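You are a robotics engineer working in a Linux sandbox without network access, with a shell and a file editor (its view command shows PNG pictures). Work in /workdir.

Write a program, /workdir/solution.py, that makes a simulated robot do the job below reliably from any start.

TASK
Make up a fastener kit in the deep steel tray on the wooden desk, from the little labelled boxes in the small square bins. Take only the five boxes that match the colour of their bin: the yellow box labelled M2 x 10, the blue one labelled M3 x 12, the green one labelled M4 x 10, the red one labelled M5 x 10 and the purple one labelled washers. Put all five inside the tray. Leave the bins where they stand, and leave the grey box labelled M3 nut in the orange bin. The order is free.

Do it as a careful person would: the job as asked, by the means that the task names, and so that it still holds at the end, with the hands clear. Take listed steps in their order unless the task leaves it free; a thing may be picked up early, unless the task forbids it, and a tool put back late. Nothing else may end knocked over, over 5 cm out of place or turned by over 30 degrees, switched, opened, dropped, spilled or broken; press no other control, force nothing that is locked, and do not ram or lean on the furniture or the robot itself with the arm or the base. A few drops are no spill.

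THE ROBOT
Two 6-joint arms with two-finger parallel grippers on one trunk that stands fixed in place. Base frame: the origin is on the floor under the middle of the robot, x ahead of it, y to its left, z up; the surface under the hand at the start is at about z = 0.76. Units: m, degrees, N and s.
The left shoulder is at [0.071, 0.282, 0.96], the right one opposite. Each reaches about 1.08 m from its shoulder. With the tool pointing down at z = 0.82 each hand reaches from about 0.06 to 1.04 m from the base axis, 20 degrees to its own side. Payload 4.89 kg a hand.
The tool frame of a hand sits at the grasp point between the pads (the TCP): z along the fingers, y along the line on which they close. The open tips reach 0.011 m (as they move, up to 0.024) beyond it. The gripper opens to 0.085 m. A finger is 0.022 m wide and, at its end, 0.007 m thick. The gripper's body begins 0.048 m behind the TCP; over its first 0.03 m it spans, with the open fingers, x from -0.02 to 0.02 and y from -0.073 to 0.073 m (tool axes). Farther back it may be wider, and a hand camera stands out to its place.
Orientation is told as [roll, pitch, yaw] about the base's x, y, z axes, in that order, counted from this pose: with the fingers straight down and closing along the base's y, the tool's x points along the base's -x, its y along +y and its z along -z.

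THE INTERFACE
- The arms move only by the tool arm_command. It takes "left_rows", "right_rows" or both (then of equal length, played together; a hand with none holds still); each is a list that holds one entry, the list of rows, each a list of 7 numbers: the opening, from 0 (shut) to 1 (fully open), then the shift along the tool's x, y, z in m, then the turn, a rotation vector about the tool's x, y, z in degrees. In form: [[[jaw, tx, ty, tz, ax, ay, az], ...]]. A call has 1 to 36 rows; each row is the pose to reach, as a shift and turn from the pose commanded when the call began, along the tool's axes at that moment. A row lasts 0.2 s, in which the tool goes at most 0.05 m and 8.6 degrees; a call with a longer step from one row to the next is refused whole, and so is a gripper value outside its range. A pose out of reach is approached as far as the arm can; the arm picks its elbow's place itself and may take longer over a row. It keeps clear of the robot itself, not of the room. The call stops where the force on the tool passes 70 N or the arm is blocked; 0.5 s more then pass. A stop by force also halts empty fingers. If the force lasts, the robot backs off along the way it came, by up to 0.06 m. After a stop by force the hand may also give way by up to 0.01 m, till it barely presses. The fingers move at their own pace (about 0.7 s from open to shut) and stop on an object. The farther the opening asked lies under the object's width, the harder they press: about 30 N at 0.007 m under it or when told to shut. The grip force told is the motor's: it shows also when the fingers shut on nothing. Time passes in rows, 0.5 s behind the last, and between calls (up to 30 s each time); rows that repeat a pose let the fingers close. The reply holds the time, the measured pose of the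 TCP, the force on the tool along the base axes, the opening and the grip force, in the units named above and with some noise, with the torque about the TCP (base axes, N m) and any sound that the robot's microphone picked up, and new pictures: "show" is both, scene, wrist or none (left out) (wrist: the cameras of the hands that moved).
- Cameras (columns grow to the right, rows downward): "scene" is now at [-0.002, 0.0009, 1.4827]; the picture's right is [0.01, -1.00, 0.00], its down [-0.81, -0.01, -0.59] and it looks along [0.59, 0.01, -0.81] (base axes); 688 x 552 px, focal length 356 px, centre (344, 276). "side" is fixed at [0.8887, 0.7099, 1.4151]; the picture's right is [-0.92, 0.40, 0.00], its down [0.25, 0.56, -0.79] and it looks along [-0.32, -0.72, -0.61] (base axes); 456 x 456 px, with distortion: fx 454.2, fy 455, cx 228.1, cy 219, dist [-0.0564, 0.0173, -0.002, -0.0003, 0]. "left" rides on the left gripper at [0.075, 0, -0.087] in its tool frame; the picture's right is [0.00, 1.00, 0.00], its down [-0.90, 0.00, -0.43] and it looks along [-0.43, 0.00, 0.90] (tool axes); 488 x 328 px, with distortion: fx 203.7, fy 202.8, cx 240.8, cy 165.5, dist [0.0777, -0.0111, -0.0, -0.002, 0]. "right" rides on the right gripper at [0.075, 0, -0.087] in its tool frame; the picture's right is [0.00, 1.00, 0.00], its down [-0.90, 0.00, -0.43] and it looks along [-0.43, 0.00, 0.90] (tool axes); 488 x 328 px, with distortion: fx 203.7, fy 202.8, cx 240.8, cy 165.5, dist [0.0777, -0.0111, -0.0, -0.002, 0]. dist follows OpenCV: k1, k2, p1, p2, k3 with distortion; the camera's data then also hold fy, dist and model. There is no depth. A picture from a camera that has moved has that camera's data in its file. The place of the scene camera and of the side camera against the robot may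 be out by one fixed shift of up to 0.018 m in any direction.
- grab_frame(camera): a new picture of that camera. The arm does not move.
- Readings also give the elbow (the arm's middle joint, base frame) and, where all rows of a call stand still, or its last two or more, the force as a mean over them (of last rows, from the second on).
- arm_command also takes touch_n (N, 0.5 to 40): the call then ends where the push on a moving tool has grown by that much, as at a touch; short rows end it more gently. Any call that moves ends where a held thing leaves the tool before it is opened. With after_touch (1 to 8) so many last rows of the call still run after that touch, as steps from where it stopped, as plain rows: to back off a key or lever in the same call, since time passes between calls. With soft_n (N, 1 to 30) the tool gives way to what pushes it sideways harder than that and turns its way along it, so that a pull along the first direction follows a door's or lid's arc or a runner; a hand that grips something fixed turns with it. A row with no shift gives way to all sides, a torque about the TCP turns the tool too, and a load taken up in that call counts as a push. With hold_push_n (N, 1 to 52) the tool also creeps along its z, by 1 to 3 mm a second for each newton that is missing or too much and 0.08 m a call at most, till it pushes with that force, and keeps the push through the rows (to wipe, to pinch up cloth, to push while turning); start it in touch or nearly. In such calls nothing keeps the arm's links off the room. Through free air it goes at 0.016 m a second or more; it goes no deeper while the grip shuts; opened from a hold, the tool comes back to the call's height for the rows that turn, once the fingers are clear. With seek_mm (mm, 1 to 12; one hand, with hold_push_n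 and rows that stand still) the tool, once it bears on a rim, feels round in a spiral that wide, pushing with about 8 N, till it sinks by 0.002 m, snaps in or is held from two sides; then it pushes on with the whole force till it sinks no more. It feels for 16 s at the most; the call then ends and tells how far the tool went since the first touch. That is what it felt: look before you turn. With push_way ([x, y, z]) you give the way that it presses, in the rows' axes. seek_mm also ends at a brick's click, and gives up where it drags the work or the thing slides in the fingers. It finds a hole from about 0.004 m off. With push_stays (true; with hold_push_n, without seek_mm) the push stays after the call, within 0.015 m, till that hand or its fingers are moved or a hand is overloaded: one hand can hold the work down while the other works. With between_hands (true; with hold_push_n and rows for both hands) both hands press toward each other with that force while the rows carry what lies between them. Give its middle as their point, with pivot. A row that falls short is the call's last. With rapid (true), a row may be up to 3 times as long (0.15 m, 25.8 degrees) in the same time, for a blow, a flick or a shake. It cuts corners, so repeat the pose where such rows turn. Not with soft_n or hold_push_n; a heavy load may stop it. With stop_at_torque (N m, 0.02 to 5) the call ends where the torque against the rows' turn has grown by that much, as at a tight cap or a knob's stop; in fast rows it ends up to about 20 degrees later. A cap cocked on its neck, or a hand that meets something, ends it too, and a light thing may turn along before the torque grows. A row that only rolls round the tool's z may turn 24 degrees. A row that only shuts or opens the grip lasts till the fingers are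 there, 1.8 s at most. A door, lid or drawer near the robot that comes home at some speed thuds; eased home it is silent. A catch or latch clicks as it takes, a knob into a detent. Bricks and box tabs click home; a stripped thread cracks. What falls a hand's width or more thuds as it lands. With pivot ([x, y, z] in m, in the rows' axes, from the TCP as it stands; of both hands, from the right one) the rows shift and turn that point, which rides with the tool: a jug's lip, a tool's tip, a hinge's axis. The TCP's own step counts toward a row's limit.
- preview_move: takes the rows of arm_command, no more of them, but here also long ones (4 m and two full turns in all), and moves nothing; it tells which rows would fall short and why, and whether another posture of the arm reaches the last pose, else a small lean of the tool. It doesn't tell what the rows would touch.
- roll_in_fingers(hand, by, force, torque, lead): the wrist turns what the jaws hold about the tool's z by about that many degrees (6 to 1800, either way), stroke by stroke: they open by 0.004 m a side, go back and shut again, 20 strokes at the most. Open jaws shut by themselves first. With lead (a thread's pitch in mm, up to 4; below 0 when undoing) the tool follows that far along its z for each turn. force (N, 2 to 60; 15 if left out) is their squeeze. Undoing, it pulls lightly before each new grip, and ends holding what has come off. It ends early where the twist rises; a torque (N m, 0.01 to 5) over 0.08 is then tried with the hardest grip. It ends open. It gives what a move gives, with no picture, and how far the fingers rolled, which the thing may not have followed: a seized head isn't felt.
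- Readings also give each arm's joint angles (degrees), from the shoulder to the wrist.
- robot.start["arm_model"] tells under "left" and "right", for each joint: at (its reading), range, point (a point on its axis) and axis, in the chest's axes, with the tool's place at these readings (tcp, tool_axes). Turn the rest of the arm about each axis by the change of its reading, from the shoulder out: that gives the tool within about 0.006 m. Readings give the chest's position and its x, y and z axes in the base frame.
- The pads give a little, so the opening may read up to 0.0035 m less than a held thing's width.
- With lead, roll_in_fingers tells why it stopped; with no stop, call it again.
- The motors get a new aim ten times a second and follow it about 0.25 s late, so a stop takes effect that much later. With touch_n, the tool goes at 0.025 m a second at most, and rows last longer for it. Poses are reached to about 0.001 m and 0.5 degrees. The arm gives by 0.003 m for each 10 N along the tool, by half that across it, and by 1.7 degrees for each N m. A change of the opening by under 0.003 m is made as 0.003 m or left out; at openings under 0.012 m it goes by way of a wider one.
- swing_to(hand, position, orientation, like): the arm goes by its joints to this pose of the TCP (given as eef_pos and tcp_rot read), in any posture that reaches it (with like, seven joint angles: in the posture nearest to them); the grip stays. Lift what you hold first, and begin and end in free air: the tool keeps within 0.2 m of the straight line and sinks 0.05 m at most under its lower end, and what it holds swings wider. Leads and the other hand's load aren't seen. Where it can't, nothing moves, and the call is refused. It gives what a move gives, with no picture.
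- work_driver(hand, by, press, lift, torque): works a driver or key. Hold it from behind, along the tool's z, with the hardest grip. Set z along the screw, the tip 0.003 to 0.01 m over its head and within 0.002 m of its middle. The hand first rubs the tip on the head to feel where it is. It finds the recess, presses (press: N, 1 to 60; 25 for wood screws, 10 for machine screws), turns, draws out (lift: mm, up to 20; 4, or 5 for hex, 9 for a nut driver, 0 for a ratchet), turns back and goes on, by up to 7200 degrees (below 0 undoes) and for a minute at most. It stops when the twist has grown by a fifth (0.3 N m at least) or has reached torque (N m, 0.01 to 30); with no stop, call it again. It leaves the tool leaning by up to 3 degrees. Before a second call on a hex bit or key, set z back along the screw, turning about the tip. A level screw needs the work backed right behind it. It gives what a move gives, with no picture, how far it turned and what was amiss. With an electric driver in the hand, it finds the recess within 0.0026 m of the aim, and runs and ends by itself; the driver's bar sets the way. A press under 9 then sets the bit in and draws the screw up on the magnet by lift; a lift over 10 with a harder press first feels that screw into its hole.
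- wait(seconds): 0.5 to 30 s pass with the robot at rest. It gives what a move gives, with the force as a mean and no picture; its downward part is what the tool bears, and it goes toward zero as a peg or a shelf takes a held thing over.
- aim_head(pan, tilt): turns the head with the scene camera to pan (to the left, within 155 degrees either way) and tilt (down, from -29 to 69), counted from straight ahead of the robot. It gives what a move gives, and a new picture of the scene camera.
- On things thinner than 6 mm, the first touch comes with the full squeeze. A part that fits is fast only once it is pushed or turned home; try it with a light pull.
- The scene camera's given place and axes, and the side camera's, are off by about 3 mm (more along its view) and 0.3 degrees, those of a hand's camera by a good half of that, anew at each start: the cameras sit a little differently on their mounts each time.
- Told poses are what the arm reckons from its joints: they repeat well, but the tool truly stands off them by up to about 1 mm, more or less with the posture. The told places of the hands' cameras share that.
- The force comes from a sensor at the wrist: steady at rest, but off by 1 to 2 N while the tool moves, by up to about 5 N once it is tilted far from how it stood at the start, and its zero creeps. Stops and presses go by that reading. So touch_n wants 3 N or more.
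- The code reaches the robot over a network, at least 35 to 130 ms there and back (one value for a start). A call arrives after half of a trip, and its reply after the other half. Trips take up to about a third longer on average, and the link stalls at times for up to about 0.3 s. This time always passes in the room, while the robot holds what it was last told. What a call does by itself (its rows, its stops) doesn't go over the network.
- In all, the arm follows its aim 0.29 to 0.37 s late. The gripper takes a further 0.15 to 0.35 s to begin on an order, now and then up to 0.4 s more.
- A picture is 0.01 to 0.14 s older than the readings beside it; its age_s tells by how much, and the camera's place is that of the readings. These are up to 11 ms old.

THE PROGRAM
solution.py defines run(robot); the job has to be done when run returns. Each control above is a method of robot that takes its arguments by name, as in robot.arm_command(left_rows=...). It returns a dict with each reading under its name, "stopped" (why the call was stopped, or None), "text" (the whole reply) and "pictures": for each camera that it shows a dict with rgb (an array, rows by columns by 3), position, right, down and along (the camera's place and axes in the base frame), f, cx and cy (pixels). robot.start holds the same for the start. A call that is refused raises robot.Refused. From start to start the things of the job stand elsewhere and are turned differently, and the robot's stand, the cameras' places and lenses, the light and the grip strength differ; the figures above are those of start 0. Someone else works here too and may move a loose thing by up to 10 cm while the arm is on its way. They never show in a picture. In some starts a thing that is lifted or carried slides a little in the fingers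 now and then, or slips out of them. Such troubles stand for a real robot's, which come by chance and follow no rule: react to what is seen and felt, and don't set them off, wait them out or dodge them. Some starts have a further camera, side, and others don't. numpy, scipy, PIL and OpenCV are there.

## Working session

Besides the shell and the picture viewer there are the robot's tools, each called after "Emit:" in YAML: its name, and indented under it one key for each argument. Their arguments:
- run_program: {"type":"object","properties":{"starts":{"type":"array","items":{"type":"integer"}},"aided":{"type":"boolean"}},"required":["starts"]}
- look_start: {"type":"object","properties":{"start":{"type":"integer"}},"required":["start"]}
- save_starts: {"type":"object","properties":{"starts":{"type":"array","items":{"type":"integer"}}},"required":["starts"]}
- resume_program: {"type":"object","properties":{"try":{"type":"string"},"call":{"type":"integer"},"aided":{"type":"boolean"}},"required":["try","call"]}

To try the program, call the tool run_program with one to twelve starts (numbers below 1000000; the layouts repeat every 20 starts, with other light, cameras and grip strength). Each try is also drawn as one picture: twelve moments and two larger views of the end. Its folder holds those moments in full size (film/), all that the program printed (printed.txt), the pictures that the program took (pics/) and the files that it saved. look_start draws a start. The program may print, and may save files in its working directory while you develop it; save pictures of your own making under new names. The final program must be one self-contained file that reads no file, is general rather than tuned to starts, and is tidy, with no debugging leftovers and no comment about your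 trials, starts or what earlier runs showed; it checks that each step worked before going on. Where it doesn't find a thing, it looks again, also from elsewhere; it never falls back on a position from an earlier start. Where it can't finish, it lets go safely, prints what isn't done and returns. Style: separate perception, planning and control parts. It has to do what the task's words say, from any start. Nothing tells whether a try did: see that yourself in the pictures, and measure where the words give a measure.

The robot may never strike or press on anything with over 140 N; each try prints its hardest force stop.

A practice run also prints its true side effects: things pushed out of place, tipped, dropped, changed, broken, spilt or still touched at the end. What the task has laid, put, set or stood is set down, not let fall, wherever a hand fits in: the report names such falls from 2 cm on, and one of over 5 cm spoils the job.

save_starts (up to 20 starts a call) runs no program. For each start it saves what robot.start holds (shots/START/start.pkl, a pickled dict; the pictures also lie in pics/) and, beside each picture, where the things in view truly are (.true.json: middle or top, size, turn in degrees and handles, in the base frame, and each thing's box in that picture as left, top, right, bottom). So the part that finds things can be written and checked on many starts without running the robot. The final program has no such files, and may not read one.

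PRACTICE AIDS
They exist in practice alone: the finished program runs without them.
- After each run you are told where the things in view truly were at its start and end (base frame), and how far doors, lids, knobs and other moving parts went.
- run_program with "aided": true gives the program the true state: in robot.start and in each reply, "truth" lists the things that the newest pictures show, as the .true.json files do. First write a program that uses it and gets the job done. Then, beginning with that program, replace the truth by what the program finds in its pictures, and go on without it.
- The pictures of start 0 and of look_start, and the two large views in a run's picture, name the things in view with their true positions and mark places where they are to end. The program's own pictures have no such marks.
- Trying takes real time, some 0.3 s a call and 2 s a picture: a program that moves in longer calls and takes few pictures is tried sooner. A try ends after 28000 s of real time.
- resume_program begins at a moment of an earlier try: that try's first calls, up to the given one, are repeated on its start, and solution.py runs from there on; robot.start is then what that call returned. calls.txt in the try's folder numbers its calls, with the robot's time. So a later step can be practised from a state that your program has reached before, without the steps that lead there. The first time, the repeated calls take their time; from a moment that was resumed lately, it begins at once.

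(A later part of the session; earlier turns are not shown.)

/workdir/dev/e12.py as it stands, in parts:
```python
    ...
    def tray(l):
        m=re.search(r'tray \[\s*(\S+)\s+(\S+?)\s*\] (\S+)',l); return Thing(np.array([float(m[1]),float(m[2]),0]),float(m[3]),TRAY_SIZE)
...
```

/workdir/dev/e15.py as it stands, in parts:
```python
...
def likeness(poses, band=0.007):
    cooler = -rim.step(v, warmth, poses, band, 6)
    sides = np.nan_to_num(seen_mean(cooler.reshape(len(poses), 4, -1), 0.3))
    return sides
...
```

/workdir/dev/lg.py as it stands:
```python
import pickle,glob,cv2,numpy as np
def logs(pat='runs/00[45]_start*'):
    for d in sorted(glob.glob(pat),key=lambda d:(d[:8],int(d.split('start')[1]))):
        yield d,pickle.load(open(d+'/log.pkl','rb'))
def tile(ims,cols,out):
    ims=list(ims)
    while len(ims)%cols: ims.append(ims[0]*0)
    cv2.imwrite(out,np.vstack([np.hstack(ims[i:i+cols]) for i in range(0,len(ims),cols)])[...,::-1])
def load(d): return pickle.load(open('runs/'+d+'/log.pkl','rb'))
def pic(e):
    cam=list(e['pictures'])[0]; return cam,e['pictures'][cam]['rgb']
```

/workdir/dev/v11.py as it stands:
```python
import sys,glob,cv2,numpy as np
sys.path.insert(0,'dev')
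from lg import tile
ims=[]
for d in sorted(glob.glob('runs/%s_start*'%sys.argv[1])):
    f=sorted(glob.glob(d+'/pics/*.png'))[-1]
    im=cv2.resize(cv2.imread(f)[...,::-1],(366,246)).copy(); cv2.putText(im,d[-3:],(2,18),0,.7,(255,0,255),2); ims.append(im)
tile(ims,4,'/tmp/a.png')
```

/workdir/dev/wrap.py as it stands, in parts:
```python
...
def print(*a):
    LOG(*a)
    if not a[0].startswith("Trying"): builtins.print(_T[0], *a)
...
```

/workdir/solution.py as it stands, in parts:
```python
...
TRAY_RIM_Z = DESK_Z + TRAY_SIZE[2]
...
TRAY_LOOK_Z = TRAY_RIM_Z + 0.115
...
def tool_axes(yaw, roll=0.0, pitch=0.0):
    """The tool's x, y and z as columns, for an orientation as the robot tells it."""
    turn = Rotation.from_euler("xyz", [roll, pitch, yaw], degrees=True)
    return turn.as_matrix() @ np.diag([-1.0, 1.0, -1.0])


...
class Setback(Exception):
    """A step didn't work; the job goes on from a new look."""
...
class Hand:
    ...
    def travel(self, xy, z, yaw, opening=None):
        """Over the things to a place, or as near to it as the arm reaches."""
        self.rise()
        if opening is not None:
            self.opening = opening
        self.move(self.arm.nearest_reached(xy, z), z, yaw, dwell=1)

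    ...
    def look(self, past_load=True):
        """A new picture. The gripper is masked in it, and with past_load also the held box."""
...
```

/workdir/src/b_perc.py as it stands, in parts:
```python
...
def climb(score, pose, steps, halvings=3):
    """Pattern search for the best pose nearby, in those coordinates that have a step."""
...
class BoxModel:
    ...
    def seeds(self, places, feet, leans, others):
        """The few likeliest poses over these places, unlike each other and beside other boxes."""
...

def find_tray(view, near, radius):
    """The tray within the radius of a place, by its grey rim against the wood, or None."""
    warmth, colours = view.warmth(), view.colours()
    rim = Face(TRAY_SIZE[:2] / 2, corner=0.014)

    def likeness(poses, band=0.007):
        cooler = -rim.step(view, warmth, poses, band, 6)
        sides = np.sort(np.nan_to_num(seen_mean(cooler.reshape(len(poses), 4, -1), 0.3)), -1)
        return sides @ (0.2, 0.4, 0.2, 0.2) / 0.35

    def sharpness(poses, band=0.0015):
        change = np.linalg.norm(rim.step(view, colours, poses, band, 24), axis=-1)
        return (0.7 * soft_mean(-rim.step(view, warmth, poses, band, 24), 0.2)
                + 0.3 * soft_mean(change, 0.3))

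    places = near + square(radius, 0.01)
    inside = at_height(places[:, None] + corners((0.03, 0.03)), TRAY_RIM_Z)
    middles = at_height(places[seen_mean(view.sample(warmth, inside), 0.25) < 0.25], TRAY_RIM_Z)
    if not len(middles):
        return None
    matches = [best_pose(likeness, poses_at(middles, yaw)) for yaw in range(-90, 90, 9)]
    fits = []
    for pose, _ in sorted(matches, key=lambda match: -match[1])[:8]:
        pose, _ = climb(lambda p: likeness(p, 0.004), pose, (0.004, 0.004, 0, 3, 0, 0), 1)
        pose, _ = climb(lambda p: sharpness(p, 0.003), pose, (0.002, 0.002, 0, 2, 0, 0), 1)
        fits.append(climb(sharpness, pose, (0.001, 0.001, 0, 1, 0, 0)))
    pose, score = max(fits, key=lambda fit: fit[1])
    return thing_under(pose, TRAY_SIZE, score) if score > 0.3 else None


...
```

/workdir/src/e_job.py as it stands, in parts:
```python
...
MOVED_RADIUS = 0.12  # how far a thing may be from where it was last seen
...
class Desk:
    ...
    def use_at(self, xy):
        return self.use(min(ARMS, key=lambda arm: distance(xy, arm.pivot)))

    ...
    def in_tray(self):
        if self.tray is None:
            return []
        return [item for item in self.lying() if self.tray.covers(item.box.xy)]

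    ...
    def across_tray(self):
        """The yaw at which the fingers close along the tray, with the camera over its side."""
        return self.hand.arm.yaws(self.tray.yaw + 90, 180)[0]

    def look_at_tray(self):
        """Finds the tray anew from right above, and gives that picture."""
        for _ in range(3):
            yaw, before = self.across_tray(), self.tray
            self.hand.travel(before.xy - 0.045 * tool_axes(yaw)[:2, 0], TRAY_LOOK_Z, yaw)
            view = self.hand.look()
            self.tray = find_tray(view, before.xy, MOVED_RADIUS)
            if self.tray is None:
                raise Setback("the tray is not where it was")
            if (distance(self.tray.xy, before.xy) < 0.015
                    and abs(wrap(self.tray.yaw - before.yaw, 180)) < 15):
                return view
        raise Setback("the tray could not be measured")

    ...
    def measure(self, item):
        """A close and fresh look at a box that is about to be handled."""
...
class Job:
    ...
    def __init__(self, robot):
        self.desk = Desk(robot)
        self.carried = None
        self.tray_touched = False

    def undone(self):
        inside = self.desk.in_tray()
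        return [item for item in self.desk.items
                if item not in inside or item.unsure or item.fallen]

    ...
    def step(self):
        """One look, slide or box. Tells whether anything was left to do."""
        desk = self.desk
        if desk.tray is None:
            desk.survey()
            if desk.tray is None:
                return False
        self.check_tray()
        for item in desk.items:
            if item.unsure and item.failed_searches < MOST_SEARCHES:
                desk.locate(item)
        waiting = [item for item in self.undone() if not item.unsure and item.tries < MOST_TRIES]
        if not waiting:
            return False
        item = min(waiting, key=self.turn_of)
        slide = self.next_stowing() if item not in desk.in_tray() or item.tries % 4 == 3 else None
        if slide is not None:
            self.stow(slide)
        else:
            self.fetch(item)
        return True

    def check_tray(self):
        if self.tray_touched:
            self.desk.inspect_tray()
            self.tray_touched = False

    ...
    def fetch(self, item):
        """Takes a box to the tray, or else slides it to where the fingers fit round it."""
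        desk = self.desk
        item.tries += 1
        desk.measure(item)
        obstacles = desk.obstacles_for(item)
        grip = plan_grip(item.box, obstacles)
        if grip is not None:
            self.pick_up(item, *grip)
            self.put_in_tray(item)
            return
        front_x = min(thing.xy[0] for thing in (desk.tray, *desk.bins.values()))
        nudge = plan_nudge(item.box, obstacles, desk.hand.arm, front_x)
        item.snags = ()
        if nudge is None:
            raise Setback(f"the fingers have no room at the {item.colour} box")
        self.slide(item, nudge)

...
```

View /tmp/a.png

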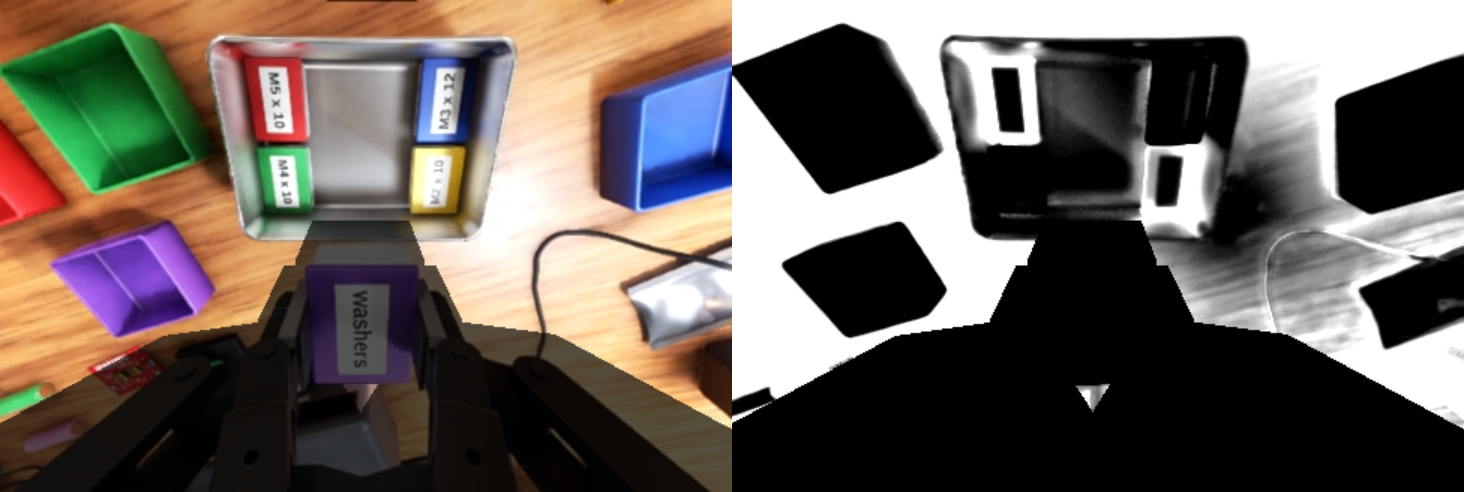

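```bash
cd /workdir; python - <<'E'
def sub(p,old,new):
    s=open(p).read(); assert s.count(old)==1,(p,old,s.count(old)); open(p,'w').write(s.replace(old,new))
B='src/b_perc.py'; J='src/e_job.py'
sub(B,'''def find_tray(view, near, radius):
    """The tray within the radius of a place, by its grey rim against the wood, or None."""
''','''def find_tray(view, near, radius, last_yaw=None):
    """The tray within the radius of a place, by its grey rim against the wood, or None.

    With a last yaw, a tray right at that place is fitted too, as glare can mislead the search.
    """
''')
sub(B,'''    fits = []
    for pose, _ in sorted(matches, key=lambda match: -match[1])[:8]:
        pose, _ = climb(lambda p: likeness(p, 0.004), pose, (0.004, 0.004, 0, 3, 0, 0), 1)
''','''    seeds = [climb(lambda p: likeness(p, 0.004), pose, (0.004, 0.004, 0, 3, 0, 0), 1)[0]
             for pose, _ in sorted(matches, key=lambda match: -match[1])[:8]]
    if last_yaw is not None:
        seeds.append(np.r_[near, TRAY_RIM_Z, last_yaw, 0, 0])
    fits = []
    for pose in seeds:
''')
sub(J,"find_tray(view, before.xy, MOVED_RADIUS)","find_tray(view, before.xy, MOVED_RADIUS, before.yaw)")
sub(J,'raise Setback("the tray is not where it was")','raise Setback("the tray was not seen where it was")')
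sub(J,'''        for _ in range(3):
            yaw, before = self.across_tray(), self.tray
            self.hand.travel(before.xy - 0.045 * tool_axes(yaw)[:2, 0], TRAY_LOOK_Z, yaw)
            view = self.hand.look()
''','''        hand = self.hand or self.use_at(self.tray.xy)
        for _ in range(3):
            yaw, before = self.across_tray(), self.tray
            hand.travel(before.xy - 0.045 * tool_axes(yaw)[:2, 0], TRAY_LOOK_Z, yaw)
            view = hand.look()
''')
s=open(J).read().replace('tray_touched','tray_stale'); open(J,'w').write(s)
sub(J,'''        self.carried = None
        self.tray_stale = False
''','''        self.carried = None
        self.tray_stale = False  # the tray and what is in it have to be looked at again
''')
sub(J,'''                return False
        self.check_tray()
''','''                return False
            self.tray_stale = bool(desk.in_tray())
        self.check_tray()
''')
sub(J,'''        desk.measure(item)
''','''        desk.measure(item)
        if item not in self.undone():
            return
''')
E
awk 'length>100' src/*.py; sed -i 's/,\.12))/,.12,71.5))/' dev/e15.py; python dev/e15.py | tail -7; dev/build.sh final; cp solution.py final_v2.py; diff final_v1.py solution.py | grep -c '^[<>]'
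```

```text
[0.63, 0.63, 0.63, 0.63, 0.63]
[0.63, 0.63, 0.63, 0.63, 0.63]
[0.63, 0.63, 0.63, 0.63, 0.63]
[0.63, 0.63, 0.63, 0.63, 0.63]
[0.63, 0.63, 0.63, 0.63, 0.63]
[0.54, 0.54, 0.54, 0.54, 0.54]
[0.46, 0.46, 0.46, 0.46, 0.46]
1444 solution.py
36
```

Emit:
run_program:
  starts: [110,111,112,113,114,115,116,117,118,119]

```text
start 110: the program ran to its end; ended at 258 s after 152 calls; force stops 0; side effects: none; picture: runs/018_start110/film.png
truly, at the start (base frame, m): screw box middle [0.68, 0.24, 0.776], turned -90.0 degrees; ultrasonic tank middle [0.697, 0.063, 0.795], turned -53.0 degrees; screw box middle [0.82, 0.24, 0.776], turned -90.0 degrees; screw box middle [0.68, -0.14, 0.776], turned -90.0 degrees; screw box middle [0.68, -0.28, 0.776], turned -90.0 degrees; washer box middle [0.8, -0.21, 0.776], turned -90.0 degrees; nut box middle [0.67, 0.38, 0.776], turned -90.0 degrees; printed bin middle [0.68, -0.14, 0.78], turned -90.0 degrees; printed bin middle [0.68, -0.28, 0.78], turned -90.0 degrees; printed bin middle [0.8, -0.21, 0.78], turned -90.0 degrees; printed bin middle [0.68, 0.24, 0.78], turned -90.0 degrees; printed bin middle [0.67, 0.38, 0.78], turned -90.0 degrees; printed bin middle [0.82, 0.24, 0.78], turned -90.0 degrees; solder reel middle [0.912, -0.21, 0.796], turned -90.0 degrees; soldering station power switch middle [0.96, -0.154, 0.819], turned to -12.0 degrees (shut -12.0, open 12.0); driver board middle [0.905, -0.31, 0.764], turned -82.0 degrees
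truly, at the end (base frame, m): screw box middle [0.684, 0.127, 0.776], turned -145.0 degrees; ultrasonic tank middle [0.697, 0.063, 0.795], turned -53.0 degrees; screw box middle [0.754, 0.033, 0.776], turned -143.0 degrees; screw box middle [0.709, -0.002, 0.776], turned 37.0 degrees; screw box middle [0.639, 0.093, 0.776], turned 37.0 degrees; washer box middle [0.686, 0.054, 0.776], turned 37.0 degrees; nut box middle [0.67, 0.38, 0.776], turned -90.0 degrees; printed bin middle [0.67, 0.38, 0.78], turned -90.0 degrees; printed bin middle [0.68, -0.28, 0.78], turned -90.0 degrees; printed bin middle [0.68, 0.24, 0.78], turned -90.0 degrees; gooseneck holder middle [0.843, 0.389, 0.801], turned -90.0 degrees; needle-nose pliers middle [0.806, 0.498, 0.765], turned -140.0 degrees; printed bin middle [0.68, -0.14, 0.78], turned -90.0 degrees; soldering iron middle [0.941, 0.463, 0.869], turned -6.0 degrees; printed bin middle [0.82, 0.24, 0.78], turned -90.0 degrees; printed bin middle [0.8, -0.21, 0.78], turned -90.0 degrees
truly, parts that move: soldering station power switch turns from -12 (shut) to 12 (open) degrees: -12 at the start, -12 to -12 on the way, -12 at the end; soldering station heat dial turns from 0 (shut) to 180 (open) degrees: 0 at the start, 0 to 0 on the way, 0 at the end
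Trying again: the fingertips did not meet the yellow box.
All five boxes are in the tray.

start 111: the program ran to its end; ended at 341 s after 191 calls; force stops 0; side effects: none; picture: runs/018_start111/film.png
truly, at the start (base frame, m): screw box middle [0.68, 0.19, 0.776], turned -90.0 degrees; ultrasonic tank middle [0.738, -0.029, 0.795], turned -176.0 degrees; screw box middle [0.82, 0.19, 0.776], turned -90.0 degrees; screw box middle [0.68, -0.19, 0.776], turned -90.0 degrees; screw box middle [0.68, -0.33, 0.776], turned -90.0 degrees; washer box middle [0.8, -0.26, 0.776], turned -90.0 degrees; nut box middle [0.67, 0.33, 0.776], turned -90.0 degrees; printed bin middle [0.68, -0.33, 0.78], turned -90.0 degrees; printed bin middle [0.68, 0.19, 0.78], turned -90.0 degrees; printed bin middle [0.68, -0.19, 0.78], turned -90.0 degrees; printed bin middle [0.8, -0.26, 0.78], turned -90.0 degrees; printed bin middle [0.67, 0.33, 0.78], turned -90.0 degrees; printed bin middle [0.82, 0.19, 0.78], turned -90.0 degrees; driver board middle [0.905, -0.36, 0.764], turned -82.0 degrees
truly, at the end (base frame, m): screw box middle [0.795, 0.002, 0.776], turned -86.0 degrees; ultrasonic tank middle [0.738, -0.029, 0.795], turned -176.0 degrees; screw box middle [0.739, -0.029, 0.783], turned -87.0 degrees; screw box middle [0.799, -0.054, 0.776], turned -86.0 degrees; screw box middle [0.68, -0.061, 0.776], turned -86.0 degrees; washer box middle [0.676, -0.005, 0.776], turned -86.0 degrees; nut box middle [0.67, 0.33, 0.776], turned -90.0 degrees; printed bin middle [0.67, 0.33, 0.78], turned -90.0 degrees; printed bin middle [0.68, -0.33, 0.78], turned -90.0 degrees; printed bin middle [0.68, -0.19, 0.78], turned -90.0 degrees; printed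 bin middle [0.68, 0.19, 0.78], turned -90.0 degrees; needle-nose pliers middle [0.806, 0.448, 0.765], turned -140.0 degrees; gooseneck holder middle [0.843, 0.339, 0.801], turned -90.0 degrees; printed bin middle [0.8, -0.26, 0.78], turned -90.0 degrees; soldering iron middle [0.941, 0.413, 0.869], turned -6.0 degrees; printed bin middle [0.812, 0.192, 0.78], turned -89.0 degrees
truly, parts that move: soldering station heat dial turns from 0 (shut) to 180 (open) degrees: 0 at the start, 0 to 0 on the way, 0 at the end; soldering station power switch turns from -12 (shut) to 12 (open) degrees: -12 at the start, -12 to -12 on the way, -12 at the end; cordless drill trigger slides from 0 (shut) to 8 (open) mm: -0 at the start, -0 to -0 on the way, -0 at the end
Trying again: a box slipped out of the fingers.
All five boxes are in the tray.

start 112: the program ran to its end; ended at 358 s after 201 calls; force stops 0; side effects: none; picture: runs/018_start112/film.png
truly, at the start (base frame, m): screw box middle [0.68, 0.19, 0.776], turned -90.0 degrees; ultrasonic tank middle [0.741, 0.024, 0.795], turned 132.0 degrees; screw box middle [0.82, 0.19, 0.776], turned -90.0 degrees; screw box middle [0.68, -0.19, 0.776], turned -90.0 degrees; screw box middle [0.68, -0.33, 0.776], turned -90.0 degrees; washer box middle [0.8, -0.26, 0.776], turned -90.0 degrees; nut box middle [0.67, 0.33, 0.776], turned -90.0 degrees; printed bin middle [0.68, 0.19, 0.78], turned -90.0 degrees; printed bin middle [0.67, 0.33, 0.78], turned -90.0 degrees; printed bin middle [0.82, 0.19, 0.78], turned -90.0 degrees; gooseneck holder middle [0.843, 0.339, 0.801], turned -90.0 degrees; printed bin middle [0.68, -0.33, 0.78], turned -90.0 degrees; soldering iron middle [0.941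, 0.413, 0.869], turned -6.0 degrees; needle-nose pliers middle [0.806, 0.448, 0.765], turned -140.0 degrees; printed bin middle [0.68, -0.19, 0.78], turned -90.0 degrees; usb stick middle [0.884, 0.399, 0.764], turned 110.0 degrees
truly, at the end (base frame, m): screw box middle [0.802, -0.002, 0.776], turned -138.0 degrees; ultrasonic tank middle [0.741, 0.024, 0.795], turned 132.0 degrees; screw box middle [0.721, 0.087, 0.776], turned -139.0 degrees; screw box middle [0.759, -0.039, 0.776], turned 42.0 degrees; screw box middle [0.679, 0.049, 0.776], turned 43.0 degrees; washer box middle [0.752, 0.034, 0.776], turned 42.0 degrees; nut box middle [0.67, 0.33, 0.776], turned -90.0 degrees; printed bin middle [0.67, 0.33, 0.78], turned -90.0 degrees; printed bin middle [0.68, -0.33, 0.78], turned -90.0 degrees; printed bin middle [0.68, 0.19, 0.78], turned -90.0 degrees; printed bin middle [0.68, -0.19, 0.78], turned -90.0 degrees; needle-nose pliers middle [0.806, 0.448, 0.765], turned -140.0 degrees; gooseneck holder middle [0.843, 0.339, 0.801], turned -90.0 degrees; printed bin middle [0.8, -0.26, 0.78], turned -90.0 degrees; soldering iron middle [0.941, 0.413, 0.869], turned -6.0 degrees; usb stick middle [0.884, 0.399, 0.764], turned 110.0 degrees
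truly, parts that move: soldering station power switch turns from -12 (shut) to 12 (open) degrees: -12 at the start, -12 to -12 on the way, -12 at the end; soldering station heat dial turns from 0 (shut) to 180 (open) degrees: 0 at the start, 0 to 0 on the way, 0 at the end
Trying again: the blue box was not seen where it was.
All five boxes are in the tray.

start 113: the program ran to its end; ended at 243 s after 149 calls; force stops 0; side effects: none; picture: runs/018_start113/film.png
truly, at the start (base frame, m): screw box middle [0.68, 0.24, 0.776], turned -90.0 degrees; ultrasonic tank middle [0.754, 0.067, 0.795], turned 73.0 degrees; screw box middle [0.82, 0.24, 0.776], turned -90.0 degrees; screw box middle [0.68, -0.14, 0.776], turned -90.0 degrees; screw box middle [0.68, -0.28, 0.776], turned -90.0 degrees; washer box middle [0.8, -0.21, 0.776], turned -90.0 degrees; nut box middle [0.67, 0.38, 0.776], turned -90.0 degrees; printed bin middle [0.68, -0.14, 0.78], turned -90.0 degrees; printed bin middle [0.68, -0.28, 0.78], turned -90.0 degrees; printed bin middle [0.68, 0.24, 0.78], turned -90.0 degrees; printed bin middle [0.8, -0.21, 0.78], turned -90.0 degrees; printed bin middle [0.67, 0.38, 0.78], turned -90.0 degrees
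truly, at the end (base frame, m): screw box middle [0.796, 0.116, 0.776], turned 163.0 degrees; ultrasonic tank middle [0.754, 0.067, 0.795], turned 73.0 degrees; screw box middle [0.764, 0.004, 0.776], turned 162.0 degrees; screw box middle [0.71, 0.018, 0.776], turned -17.0 degrees; screw box middle [0.744, 0.132, 0.776], turned -16.0 degrees; washer box middle [0.74, 0.071, 0.776], turned -16.0 degrees; nut box middle [0.67, 0.38, 0.776], turned -90.0 degrees; printed bin middle [0.67, 0.38, 0.78], turned -90.0 degrees; printed bin middle [0.68, -0.28, 0.78], turned -90.0 degrees; printed bin middle [0.68, 0.24, 0.78], turned -90.0 degrees; gooseneck holder middle [0.843, 0.389, 0.801], turned -90.0 degrees; needle-nose pliers middle [0.806, 0.498, 0.765], turned -140.0 degrees; soldering iron middle [0.941, 0.463, 0.869], turned -6.0 degrees; printed bin middle [0.68, -0.14, 0.78], turned -90.0 degrees; printed bin middle [0.82, 0.24, 0.78], turned -90.0 degrees; printed bin middle [0.8, -0.21, 0.78], turned -90.0 degrees
truly, parts that move: soldering station heat dial turns from 0 (shut) to 180 (open) degrees: 0 at the start, 0 to 0 on the way, 0 at the end; soldering station power switch turns from -12 (shut) to 12 (open) degrees: -12 at the start, -12 to -12 on the way, -12 at the end
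All five boxes are in the tray.

start 114: the program ran to its end; ended at 342 s after 213 calls; force stops 0; side effects: none; picture: runs/018_start114/film.png
truly, at the start (base frame, m): screw box middle [0.68, 0.24, 0.776], turned -90.0 degrees; ultrasonic tank middle [0.773, 0.008, 0.795], turned 25.0 degrees; screw box middle [0.82, 0.24, 0.776], turned -90.0 degrees; screw box middle [0.68, -0.14, 0.776], turned -90.0 degrees; screw box middle [0.68, -0.28, 0.776], turned -90.0 degrees; washer box middle [0.8, -0.21, 0.776], turned -90.0 degrees; nut box middle [0.67, 0.38, 0.776], turned -90.0 degrees; printed bin middle [0.68, 0.24, 0.78], turned -90.0 degrees; printed bin middle [0.68, -0.28, 0.78], turned -90.0 degrees; printed bin middle [0.67, 0.38, 0.78], turned -90.0 degrees; printed bin middle [0.68, -0.14, 0.78], turned -90.0 degrees; printed bin middle [0.82, 0.24, 0.78], turned -90.0 degrees
truly, at the end (base frame, m): screw box middle [0.813, 0.056, 0.776], turned -65.0 degrees; ultrasonic tank middle [0.773, 0.008, 0.795], turned 25.0 degrees; screw box middle [0.838, 0.006, 0.776], turned -65.0 degrees; screw box middle [0.731, -0.043, 0.776], turned -65.0 degrees; screw box middle [0.707, 0.009, 0.776], turned -65.0 degrees; washer box middle [0.779, -0.007, 0.776], turned -66.0 degrees; nut box middle [0.67, 0.38, 0.776], turned -90.0 degrees; printed bin middle [0.67, 0.38, 0.78], turned -90.0 degrees; printed bin middle [0.68, -0.28, 0.78], turned -90.0 degrees; printed bin middle [0.68, 0.24, 0.78], turned -90.0 degrees; gooseneck holder middle [0.843, 0.389, 0.801], turned -90.0 degrees; needle-nose pliers middle [0.806, 0.498, 0.765], turned -140.0 degrees; soldering iron middle [0.941, 0.463, 0.869], turned -6.0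 degrees; printed bin middle [0.68, -0.14, 0.78], turned -90.0 degrees; printed bin middle [0.82, 0.24, 0.78], turned -90.0 degrees; printed bin middle [0.8, -0.21, 0.78], turned -90.0 degrees
truly, parts that move: soldering station heat dial turns from 0 (shut) to 180 (open) degrees: 0 at the start, 0 to 0 on the way, 0 at the end; soldering station power switch turns from -12 (shut) to 12 (open) degrees: -12 at the start, -12 to -12 on the way, -12 at the end
All five boxes are in the tray.

start 115: the program ran to its end; ended at 353 s after 191 calls; force stops 0; side effects: none; picture: runs/018_start115/film.png
truly, at the start (base frame, m): screw box middle [0.63, 0.24, 0.776], turned -90.0 degrees; ultrasonic tank middle [0.646, 0.013, 0.795], turned -147.0 degrees; screw box middle [0.77, 0.24, 0.776], turned -90.0 degrees; screw box middle [0.63, -0.14, 0.776], turned -90.0 degrees; screw box middle [0.63, -0.28, 0.776], turned -90.0 degrees; washer box middle [0.75, -0.21, 0.776], turned -90.0 degrees; nut box middle [0.62, 0.38, 0.776], turned -90.0 degrees; printed bin middle [0.63, 0.24, 0.78], turned -90.0 degrees; printed bin middle [0.62, 0.38, 0.78], turned -90.0 degrees; printed bin middle [0.77, 0.24, 0.78], turned -90.0 degrees; gooseneck holder middle [0.793, 0.389, 0.801], turned -90.0 degrees; soldering iron middle [0.891, 0.463, 0.869], turned -6.0 degrees; printed bin middle [0.63, -0.28, 0.78], turned -90.0 degrees; needle-nose pliers middle [0.756, 0.498, 0.765], turned -140.0 degrees; printed bin middle [0.63, -0.14, 0.78], turned -90.0 degrees; usb stick middle [0.834, 0.449, 0.764], turned 110.0 degrees
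truly, at the end (base frame, m): screw box middle [0.682, 0.069, 0.776], turned -57.0 degrees; ultrasonic tank middle [0.646, 0.013, 0.795], turned -147.0 degrees; screw box middle [0.646, 0.012, 0.783], turned -57.0 degrees; screw box middle [0.712, 0.022, 0.776], turned -57.0 degrees; screw box middle [0.611, -0.042, 0.776], turned -55.0 degrees; washer box middle [0.581, 0.005, 0.776], turned -57.0 degrees; nut box middle [0.62, 0.38, 0.776], turned -90.0 degrees; printed bin middle [0.62, 0.38, 0.78], turned -90.0 degrees; printed bin middle [0.63, -0.28, 0.78], turned -90.0 degrees; printed bin middle [0.63, 0.24, 0.78], turned -90.0 degrees; gooseneck holder middle [0.793, 0.389, 0.801], turned -90.0 degrees; needle-nose pliers middle [0.756, 0.498, 0.765], turned -140.0 degrees; soldering iron middle [0.891, 0.463, 0.869], turned -6.0 degrees; printed bin middle [0.763, 0.238, 0.78], turned -88.0 degrees; printed bin middle [0.75, -0.21, 0.78], turned -90.0 degrees; flux brush middle [0.815, -0.51, 0.769], turned -90.0 degrees
truly, parts that move: soldering station heat dial turns from 0 (shut) to 180 (open) degrees: 0 at the start, 0 to 0 on the way, 0 at the end; soldering station power switch turns from -12 (shut) to 12 (open) degrees: -12 at the start, -12 to -12 on the way, -12 at the end
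Trying again: a box slipped out of the fingers.
Trying again: the fingertips did not meet the red box.
Trying again: a box slipped out of the fingers.
All five boxes are in the tray.

start 116: the program ran to its end; ended at 234 s after 148 calls; force stops 0; side effects: none; picture: runs/018_start116/film.png
truly, at the start (base frame, m): screw box middle [0.63, 0.24, 0.776], turned -90.0 degrees; ultrasonic tank middle [0.714, 0.031, 0.795], turned 79.0 degrees; screw box middle [0.77, 0.24, 0.776], turned -90.0 degrees; screw box middle [0.63, -0.14, 0.776], turned -90.0 degrees; screw box middle [0.63, -0.28, 0.776], turned -90.0 degrees; washer box middle [0.75, -0.21, 0.776], turned -90.0 degrees; nut box middle [0.62, 0.38, 0.776], turned -90.0 degrees; printed bin middle [0.63, 0.24, 0.78], turned -90.0 degrees; printed bin middle [0.63, -0.28, 0.78], turned -90.0 degrees; printed bin middle [0.63, -0.14, 0.78], turned -90.0 degrees; printed bin middle [0.62, 0.38, 0.78], turned -90.0 degrees; printed bin middle [0.77, 0.24, 0.78], turned -90.0 degrees; printed bin middle [0.75, -0.21, 0.78], turned -90.0 degrees; gooseneck holder middle [0.793, 0.389, 0.801], turned -90.0 degrees; iron cord middle [0.904, 0.128, 0.795]
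truly, at the end (base frame, m): screw box middle [0.753, 0.083, 0.776], turned 168.0 degrees; ultrasonic tank middle [0.714, 0.031, 0.795], turned 79.0 degrees; screw box middle [0.698, 0.095, 0.776], turned 168.0 degrees; screw box middle [0.728, -0.033, 0.776], turned -11.0 degrees; screw box middle [0.673, -0.021, 0.776], turned -10.0 degrees; washer box middle [0.714, 0.031, 0.776], turned -11.0 degrees; nut box middle [0.62, 0.38, 0.776], turned -90.0 degrees; printed bin middle [0.62, 0.38, 0.78], turned -90.0 degrees; printed bin middle [0.63, -0.28, 0.78], turned -90.0 degrees; printed bin middle [0.63, 0.24, 0.78], turned -90.0 degrees; gooseneck holder middle [0.793, 0.389, 0.801], turned -90.0 degrees; needle-nose pliers middle [0.756, 0.498, 0.765], turned -140.0 degrees; soldering iron middle [0.891, 0.463, 0.869], turned -6.0 degrees; printed bin middle [0.77, 0.24, 0.78], turned -90.0 degrees; printed bin middle [0.75, -0.21, 0.78], turned -90.0 degrees; flux brush middle [0.815, -0.51, 0.769], turned -90.0 degrees
truly, parts that move: soldering station heat dial turns from 0 (shut) to 180 (open) degrees: 0 at the start, 0 to 0 on the way, 0 at the end; soldering station power switch turns from -12 (shut) to 12 (open) degrees: -12 at the start, -12 to -12 on the way, -12 at the end
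All five boxes are in the tray.

start 117: the program ran to its end; ended at 286 s after 163 calls; force stops 0; side effects: none; picture: runs/018_start117/film.png
truly, at the start (base frame, m): screw box middle [0.68, 0.19, 0.776], turned -90.0 degrees; ultrasonic tank middle [0.76, -0.002, 0.795], turned 161.0 degrees; screw box middle [0.82, 0.19, 0.776], turned -90.0 degrees; screw box middle [0.68, -0.19, 0.776], turned -90.0 degrees; screw box middle [0.68, -0.33, 0.776], turned -90.0 degrees; washer box middle [0.8, -0.26, 0.776], turned -90.0 degrees; nut box middle [0.67, 0.33, 0.776], turned -90.0 degrees; printed bin middle [0.68, 0.19, 0.78], turned -90.0 degrees; printed bin middle [0.68, -0.33, 0.78], turned -90.0 degrees; printed bin middle [0.68, -0.19, 0.78], turned -90.0 degrees; printed bin middle [0.67, 0.33, 0.78], turned -90.0 degrees; printed bin middle [0.82, 0.19, 0.78], turned -90.0 degrees; printed bin middle [0.8, -0.26, 0.78], turned -90.0 degrees; gooseneck holder middle [0.843, 0.339, 0.801], turned -90.0 degrees; solder reel middle [0.912, -0.26, 0.796], turned -90.0 degrees
truly, at the end (base frame, m): screw box middle [0.827, 0.006, 0.776], turned -109.0 degrees; ultrasonic tank middle [0.76, -0.002, 0.795], turned 161.0 degrees; screw box middle [0.807, -0.048, 0.776], turned -109.0 degrees; screw box middle [0.695, -0.01, 0.776], turned -109.0 degrees; screw box middle [0.712, 0.044, 0.776], turned -109.0 degrees; washer box middle [0.765, 0.013, 0.776], turned -109.0 degrees; nut box middle [0.67, 0.33, 0.776], turned -90.0 degrees; printed bin middle [0.67, 0.33, 0.78], turned -90.0 degrees; printed bin middle [0.68, -0.33, 0.78], turned -90.0 degrees; printed bin middle [0.68, 0.19, 0.78], turned -90.0 degrees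; printed bin middle [0.68, -0.19, 0.78], turned -90.0 degrees; needle-nose pliers middle [0.806, 0.448, 0.765], turned -140.0 degrees; gooseneck holder middle [0.843, 0.339, 0.801], turned -90.0 degrees; printed bin middle [0.8, -0.26, 0.78], turned -90.0 degrees; soldering iron middle [0.941, 0.413, 0.869], turned -6.0 degrees; usb stick middle [0.884, 0.399, 0.764], turned 110.0 degrees
truly, parts that move: soldering station heat dial turns from 0 (shut) to 180 (open) degrees: 0 at the start, 0 to 0 on the way, 0 at the end; soldering station power switch turns from -12 (shut) to 12 (open) degrees: -12 at the start, -12 to -12 on the way, -12 at the end
Trying again: the blue box was not seen where it was.
All five boxes are in the tray.

start 118: the program ran to its end; ended at 248 s after 148 calls; force stops 0; side effects: none; picture: runs/018_start118/film.png
truly, at the start (base frame, m): screw box middle [0.68, 0.29, 0.776], turned -90.0 degrees; ultrasonic tank middle [0.764, 0.112, 0.795], turned -95.0 degrees; screw box middle [0.82, 0.29, 0.776], turned -90.0 degrees; screw box middle [0.68, -0.09, 0.776], turned -90.0 degrees; screw box middle [0.68, -0.23, 0.776], turned -90.0 degrees; washer box middle [0.8, -0.16, 0.776], turned -90.0 degrees; nut box middle [0.67, 0.43, 0.776], turned -90.0 degrees; printed bin middle [0.68, -0.23, 0.78], turned -90.0 degrees; printed bin middle [0.68, -0.09, 0.78], turned -90.0 degrees; printed bin middle [0.68, 0.29, 0.78], turned -90.0 degrees; printed bin middle [0.67, 0.43, 0.78], turned -90.0 degrees; printed bin middle [0.8, -0.16, 0.78], turned -90.0 degrees; printed bin middle [0.82, 0.29, 0.78], turned -90.0 degrees
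truly, at the end (base frame, m): screw box middle [0.795, 0.169, 0.776], turned 175.0 degrees; ultrasonic tank middle [0.764, 0.112, 0.795], turned -95.0 degrees; screw box middle [0.785, 0.05, 0.776], turned 175.0 degrees; screw box middle [0.741, 0.173, 0.776], turned -4.0 degrees; screw box middle [0.731, 0.055, 0.776], turned -5.0 degrees; washer box middle [0.765, 0.113, 0.776], turned -5.0 degrees; nut box middle [0.67, 0.43, 0.776], turned -90.0 degrees; printed bin middle [0.67, 0.43, 0.78], turned -90.0 degrees; printed bin middle [0.68, 0.29, 0.78], turned -90.0 degrees; printed bin middle [0.68, -0.23, 0.78], turned -90.0 degrees; gooseneck holder middle [0.843, 0.439, 0.801], turned -90.0 degrees; printed bin middle [0.82, 0.29, 0.78], turned -90.0 degrees; needle-nose pliers middle [0.806, 0.548, 0.765], turned -140.0 degrees; flux brush middle [0.865, -0.46, 0.769], turned -90.0 degrees; soldering iron middle [0.941, 0.513, 0.869], turned -6.0 degrees; lithium cell middle [0.898, -0.381, 0.769], turned -85.0 degrees
truly, parts that move: soldering station heat dial turns from 0 (shut) to 180 (open) degrees: 0 at the start, 0 to 0 on the way, 0 at the end; soldering station power switch turns from -12 (shut) to 12 (open) degrees: -12 at the start, -12 to -12 on the way, -12 at the end
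All five boxes are in the tray.

start 119: the program ran to its end; ended at 233 s after 149 calls; force stops 0; side effects: none; picture: runs/018_start119/film.png
truly, at the start (base frame, m): screw box middle [0.73, 0.24, 0.776], turned -90.0 degrees; ultrasonic tank middle [0.749, 0.071, 0.795], turned 159.0 degrees; screw box middle [0.87, 0.24, 0.776], turned -90.0 degrees; screw box middle [0.73, -0.14, 0.776], turned -90.0 degrees; screw box middle [0.73, -0.28, 0.776], turned -90.0 degrees; washer box middle [0.85, -0.21, 0.776], turned -90.0 degrees; nut box middle [0.72, 0.38, 0.776], turned -90.0 degrees; printed bin middle [0.73, 0.24, 0.78], turned -90.0 degrees; printed bin middle [0.73, -0.14, 0.78], turned -90.0 degrees; printed bin middle [0.73, -0.28, 0.78], turned -90.0 degrees; printed bin middle [0.72, 0.38, 0.78], turned -90.0 degrees
truly, at the end (base frame, m): screw box middle [0.815, 0.075, 0.776], turned -111.0 degrees; ultrasonic tank middle [0.749, 0.071, 0.795], turned 159.0 degrees; screw box middle [0.704, 0.119, 0.776], turned -111.0 degrees; screw box middle [0.794, 0.024, 0.776], turned -111.0 degrees; screw box middle [0.683, 0.067, 0.776], turned -111.0 degrees; washer box middle [0.744, 0.058, 0.776], turned -111.0 degrees; nut box middle [0.72, 0.38, 0.776], turned -90.0 degrees; printed bin middle [0.72, 0.38, 0.78], turned -90.0 degrees; printed bin middle [0.73, -0.28, 0.78], turned -90.0 degrees; printed bin middle [0.73, 0.24, 0.78], turned -90.0 degrees; gooseneck holder middle [0.893, 0.389, 0.801], turned -90.0 degrees; needle-nose pliers middle [0.856, 0.498, 0.765], turned -140.0 degrees; printed bin middle [0.73, -0.14, 0.78], turned -90.0 degrees; printed bin middle [0.85, -0.21, 0.78], turned -90.0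 degrees; printed bin middle [0.87, 0.24, 0.78], turned -90.0 degrees; soldering iron middle [0.991, 0.463, 0.869], turned -6.0 degrees
truly, parts that move: soldering station heat dial turns from 0 (shut) to 180 (open) degrees: 0 at the start, 0 to 0 on the way, 0 at the end; soldering station power switch turns from -12 (shut) to 12 (open) degrees: -12 at the start, -12 to -12 on the way, -12 at the end
All five boxes are in the tray.
```

```bash
cd /workdir; cmp solution.py final_v2.py && cmp solution.py runs/018_start119/solution.py && echo "same file as tried"; python dev/v11.py 018; for s in 112 114 117; do echo "== $s"; ls runs/018_start$s/pics/*.png | xargs -n1 basename | sed 's/.png//; s/_left/L/; s/_right/R/' | tr '\n' ' '; echo; done
```

```text
same file as tried
== 112
000L 000R 000_scene 000_side 003_scene 005L 009R 013L 015L 018L 021L 023L 025L 027L 030L 033L 035L 037L 039L 043L 049L 057L 061L 069L 071L 074L 077L 079L 082L 084L 087L 089L 091L 094L 096L 098L 100L 103L 106L 108L 111L 113L 115L 117L 125L 132L 135L 142L 145R 148R 151R 153R 155R 157R 160R 166R 173R 176R 184R 187R 189R 192R 198R 204R 208R 214R 217R 219R 222R 227R 234R 
== 114
000L 000R 000_scene 000_side 003_scene 005L 008L 011L 014L 016L 018L 020L 023L 026L 028L 030L 032L 036L 042L 050L 054L 061L 063L 066L 069L 071L 073L 075L 078L 081L 083L 085L 087L 091L 097L 104L 108L 114L 117L 124L 128L 134L 138L 144L 148L 155L 159R 161R 164R 166R 168R 170R 173R 179R 186R 189R 196R 198R 200R 203R 209R 216R 219R 226R 228R 230R 233R 239R 245R 
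== 117
000L 000R 000_scene 000_side 003_scene 005L 008L 011L 014L 016L 018L 021L 024L 031L 038L 042L 049L 051L 054L 056L 059L 061L 063L 066L 068L 070L 078L 085L 089L 097L 101R 104R 106R 108R 111R 113R 116R 122R 129R 133R 139R 143R 145R 148R 154R 161R 165R 173R 175R 177R 180R 186R 192R 
```

View /tmp/a.png

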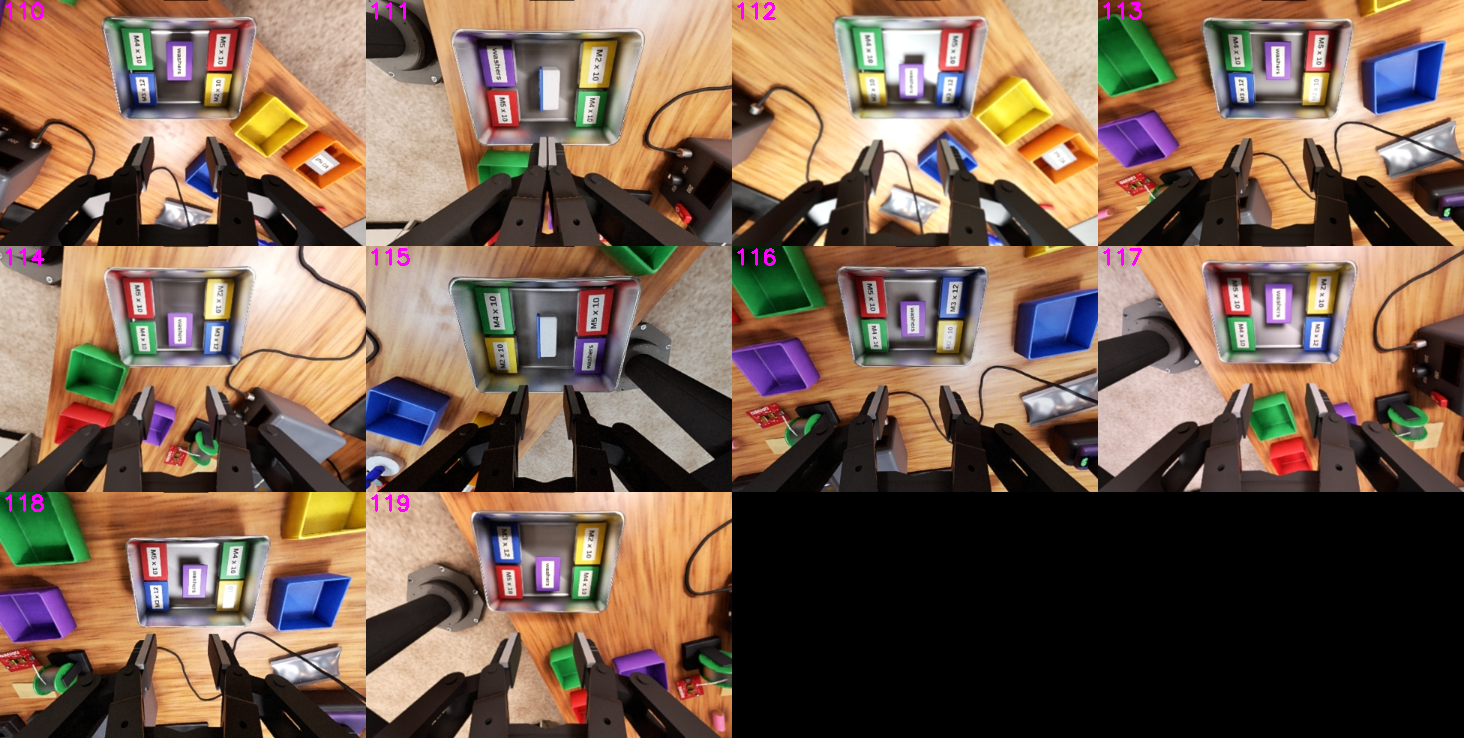

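```bash
cd /workdir && cmp solution.py final_v2.py && echo same && wc -l solution.py && grep -nE "open\(|pickle|truth|imwrite|\.save\(|np\.load|start0|shots" solution.py; python3 -c "import ast;ast.parse(open('solution.py').read());print('parses')"; ls runs | tail -25; for s in 110 111 112 113 114 115 116 117 118 119; do echo "== $s"; cat runs/018_start$s/printed.txt; done
```

```text
same
1444 solution.py
parses
016_start75
016_start76
016_start77
016_start78
016_start79
017_start100
017_start101
017_start102
017_start103
017_start104
017_start105
017_start106
017_start107
017_start108
017_start109
018_start110
018_start111
018_start112
018_start113
018_start114
018_start115
018_start116
018_start117
018_start118
018_start119
== 110
Trying again: the fingertips did not meet the yellow box.
All five boxes are in the tray.
== 111
Trying again: a box slipped out of the fingers.
All five boxes are in the tray.
== 112
Trying again: the blue box was not seen where it was.
All five boxes are in the tray.
== 113
All five boxes are in the tray.
== 114
All five boxes are in the tray.
== 115
Trying again: a box slipped out of the fingers.
Trying again: the fingertips did not meet the red box.
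Trying again: a box slipped out of the fingers.
All five boxes are in the tray.
== 116
All five boxes are in the tray.
== 117
Trying again: the blue box was not seen where it was.
All five boxes are in the tray.
== 118
All five boxes are in the tray.
== 119
All five boxes are in the tray.
```

```bash
cd /workdir && for s in 112 114 117; do echo "== $s"; ls runs/018_start$s; wc -l runs/018_start$s/calls.txt; ls runs/018_start$s/pics | grep png | tr '\n' ' '; echo; done
```

```text
== 112
calls.txt
film
film.png
pics
printed.txt
solution.py
201 runs/018_start112/calls.txt
000_left.png 000_right.png 000_scene.png 000_side.png 003_scene.png 005_left.png 009_right.png 013_left.png 015_left.png 018_left.png 021_left.png 023_left.png 025_left.png 027_left.png 030_left.png 033_left.png 035_left.png 037_left.png 039_left.png 043_left.png 049_left.png 057_left.png 061_left.png 069_left.png 071_left.png 074_left.png 077_left.png 079_left.png 082_left.png 084_left.png 087_left.png 089_left.png 091_left.png 094_left.png 096_left.png 098_left.png 100_left.png 103_left.png 106_left.png 108_left.png 111_left.png 113_left.png 115_left.png 117_left.png 125_left.png 132_left.png 135_left.png 142_left.png 145_right.png 148_right.png 151_right.png 153_right.png 155_right.png 157_right.png 160_right.png 166_right.png 173_right.png 176_right.png 184_right.png 187_right.png 189_right.png 192_right.png 198_right.png 204_right.png 208_right.png 214_right.png 217_right.png 219_right.png 222_right.png 227_right.png 234_right.png 
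== 114
calls.txt
film
film.png
pics
printed.txt
solution.py
213 runs/018_start114/calls.txt
000_left.png 000_right.png 000_scene.png 000_side.png 003_scene.png 005_left.png 008_left.png 011_left.png 014_left.png 016_left.png 018_left.png 020_left.png 023_left.png 026_left.png 028_left.png 030_left.png 032_left.png 036_left.png 042_left.png 050_left.png 054_left.png 061_left.png 063_left.png 066_left.png 069_left.png 071_left.png 073_left.png 075_left.png 078_left.png 081_left.png 083_left.png 085_left.png 087_left.png 091_left.png 097_left.png 104_left.png 108_left.png 114_left.png 117_left.png 124_left.png 128_left.png 134_left.png 138_left.png 144_left.png 148_left.png 155_left.png 159_right.png 161_right.png 164_right.png 166_right.png 168_right.png 170_right.png 173_right.png 179_right.png 186_right.png 189_right.png 196_right.png 198_right.png 200_right.png 203_right.png 209_right.png 216_right.png 219_right.png 226_right.png 228_right.png 230_right.png 233_right.png 239_right.png 245_right.png 
== 117
calls.txt
film
film.png
pics
printed.txt
solution.py
163 runs/018_start117/calls.txt
000_left.png 000_right.png 000_scene.png 000_side.png 003_scene.png 005_left.png 008_left.png 011_left.png 014_left.png 016_left.png 018_left.png 021_left.png 024_left.png 031_left.png 038_left.png 042_left.png 049_left.png 051_left.png 054_left.png 056_left.png 059_left.png 061_left.png 063_left.png 066_left.png 068_left.png 070_left.png 078_left.png 085_left.png 089_left.png 097_left.png 101_right.png 104_right.png 106_right.png 108_right.png 111_right.png 113_right.png 116_right.png 122_right.png 129_right.png 133_right.png 139_right.png 143_right.png 145_right.png 148_right.png 154_right.png 161_right.png 165_right.png 173_right.png 175_right.png 177_right.png 180_right.png 186_right.png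 192_right.png 
```

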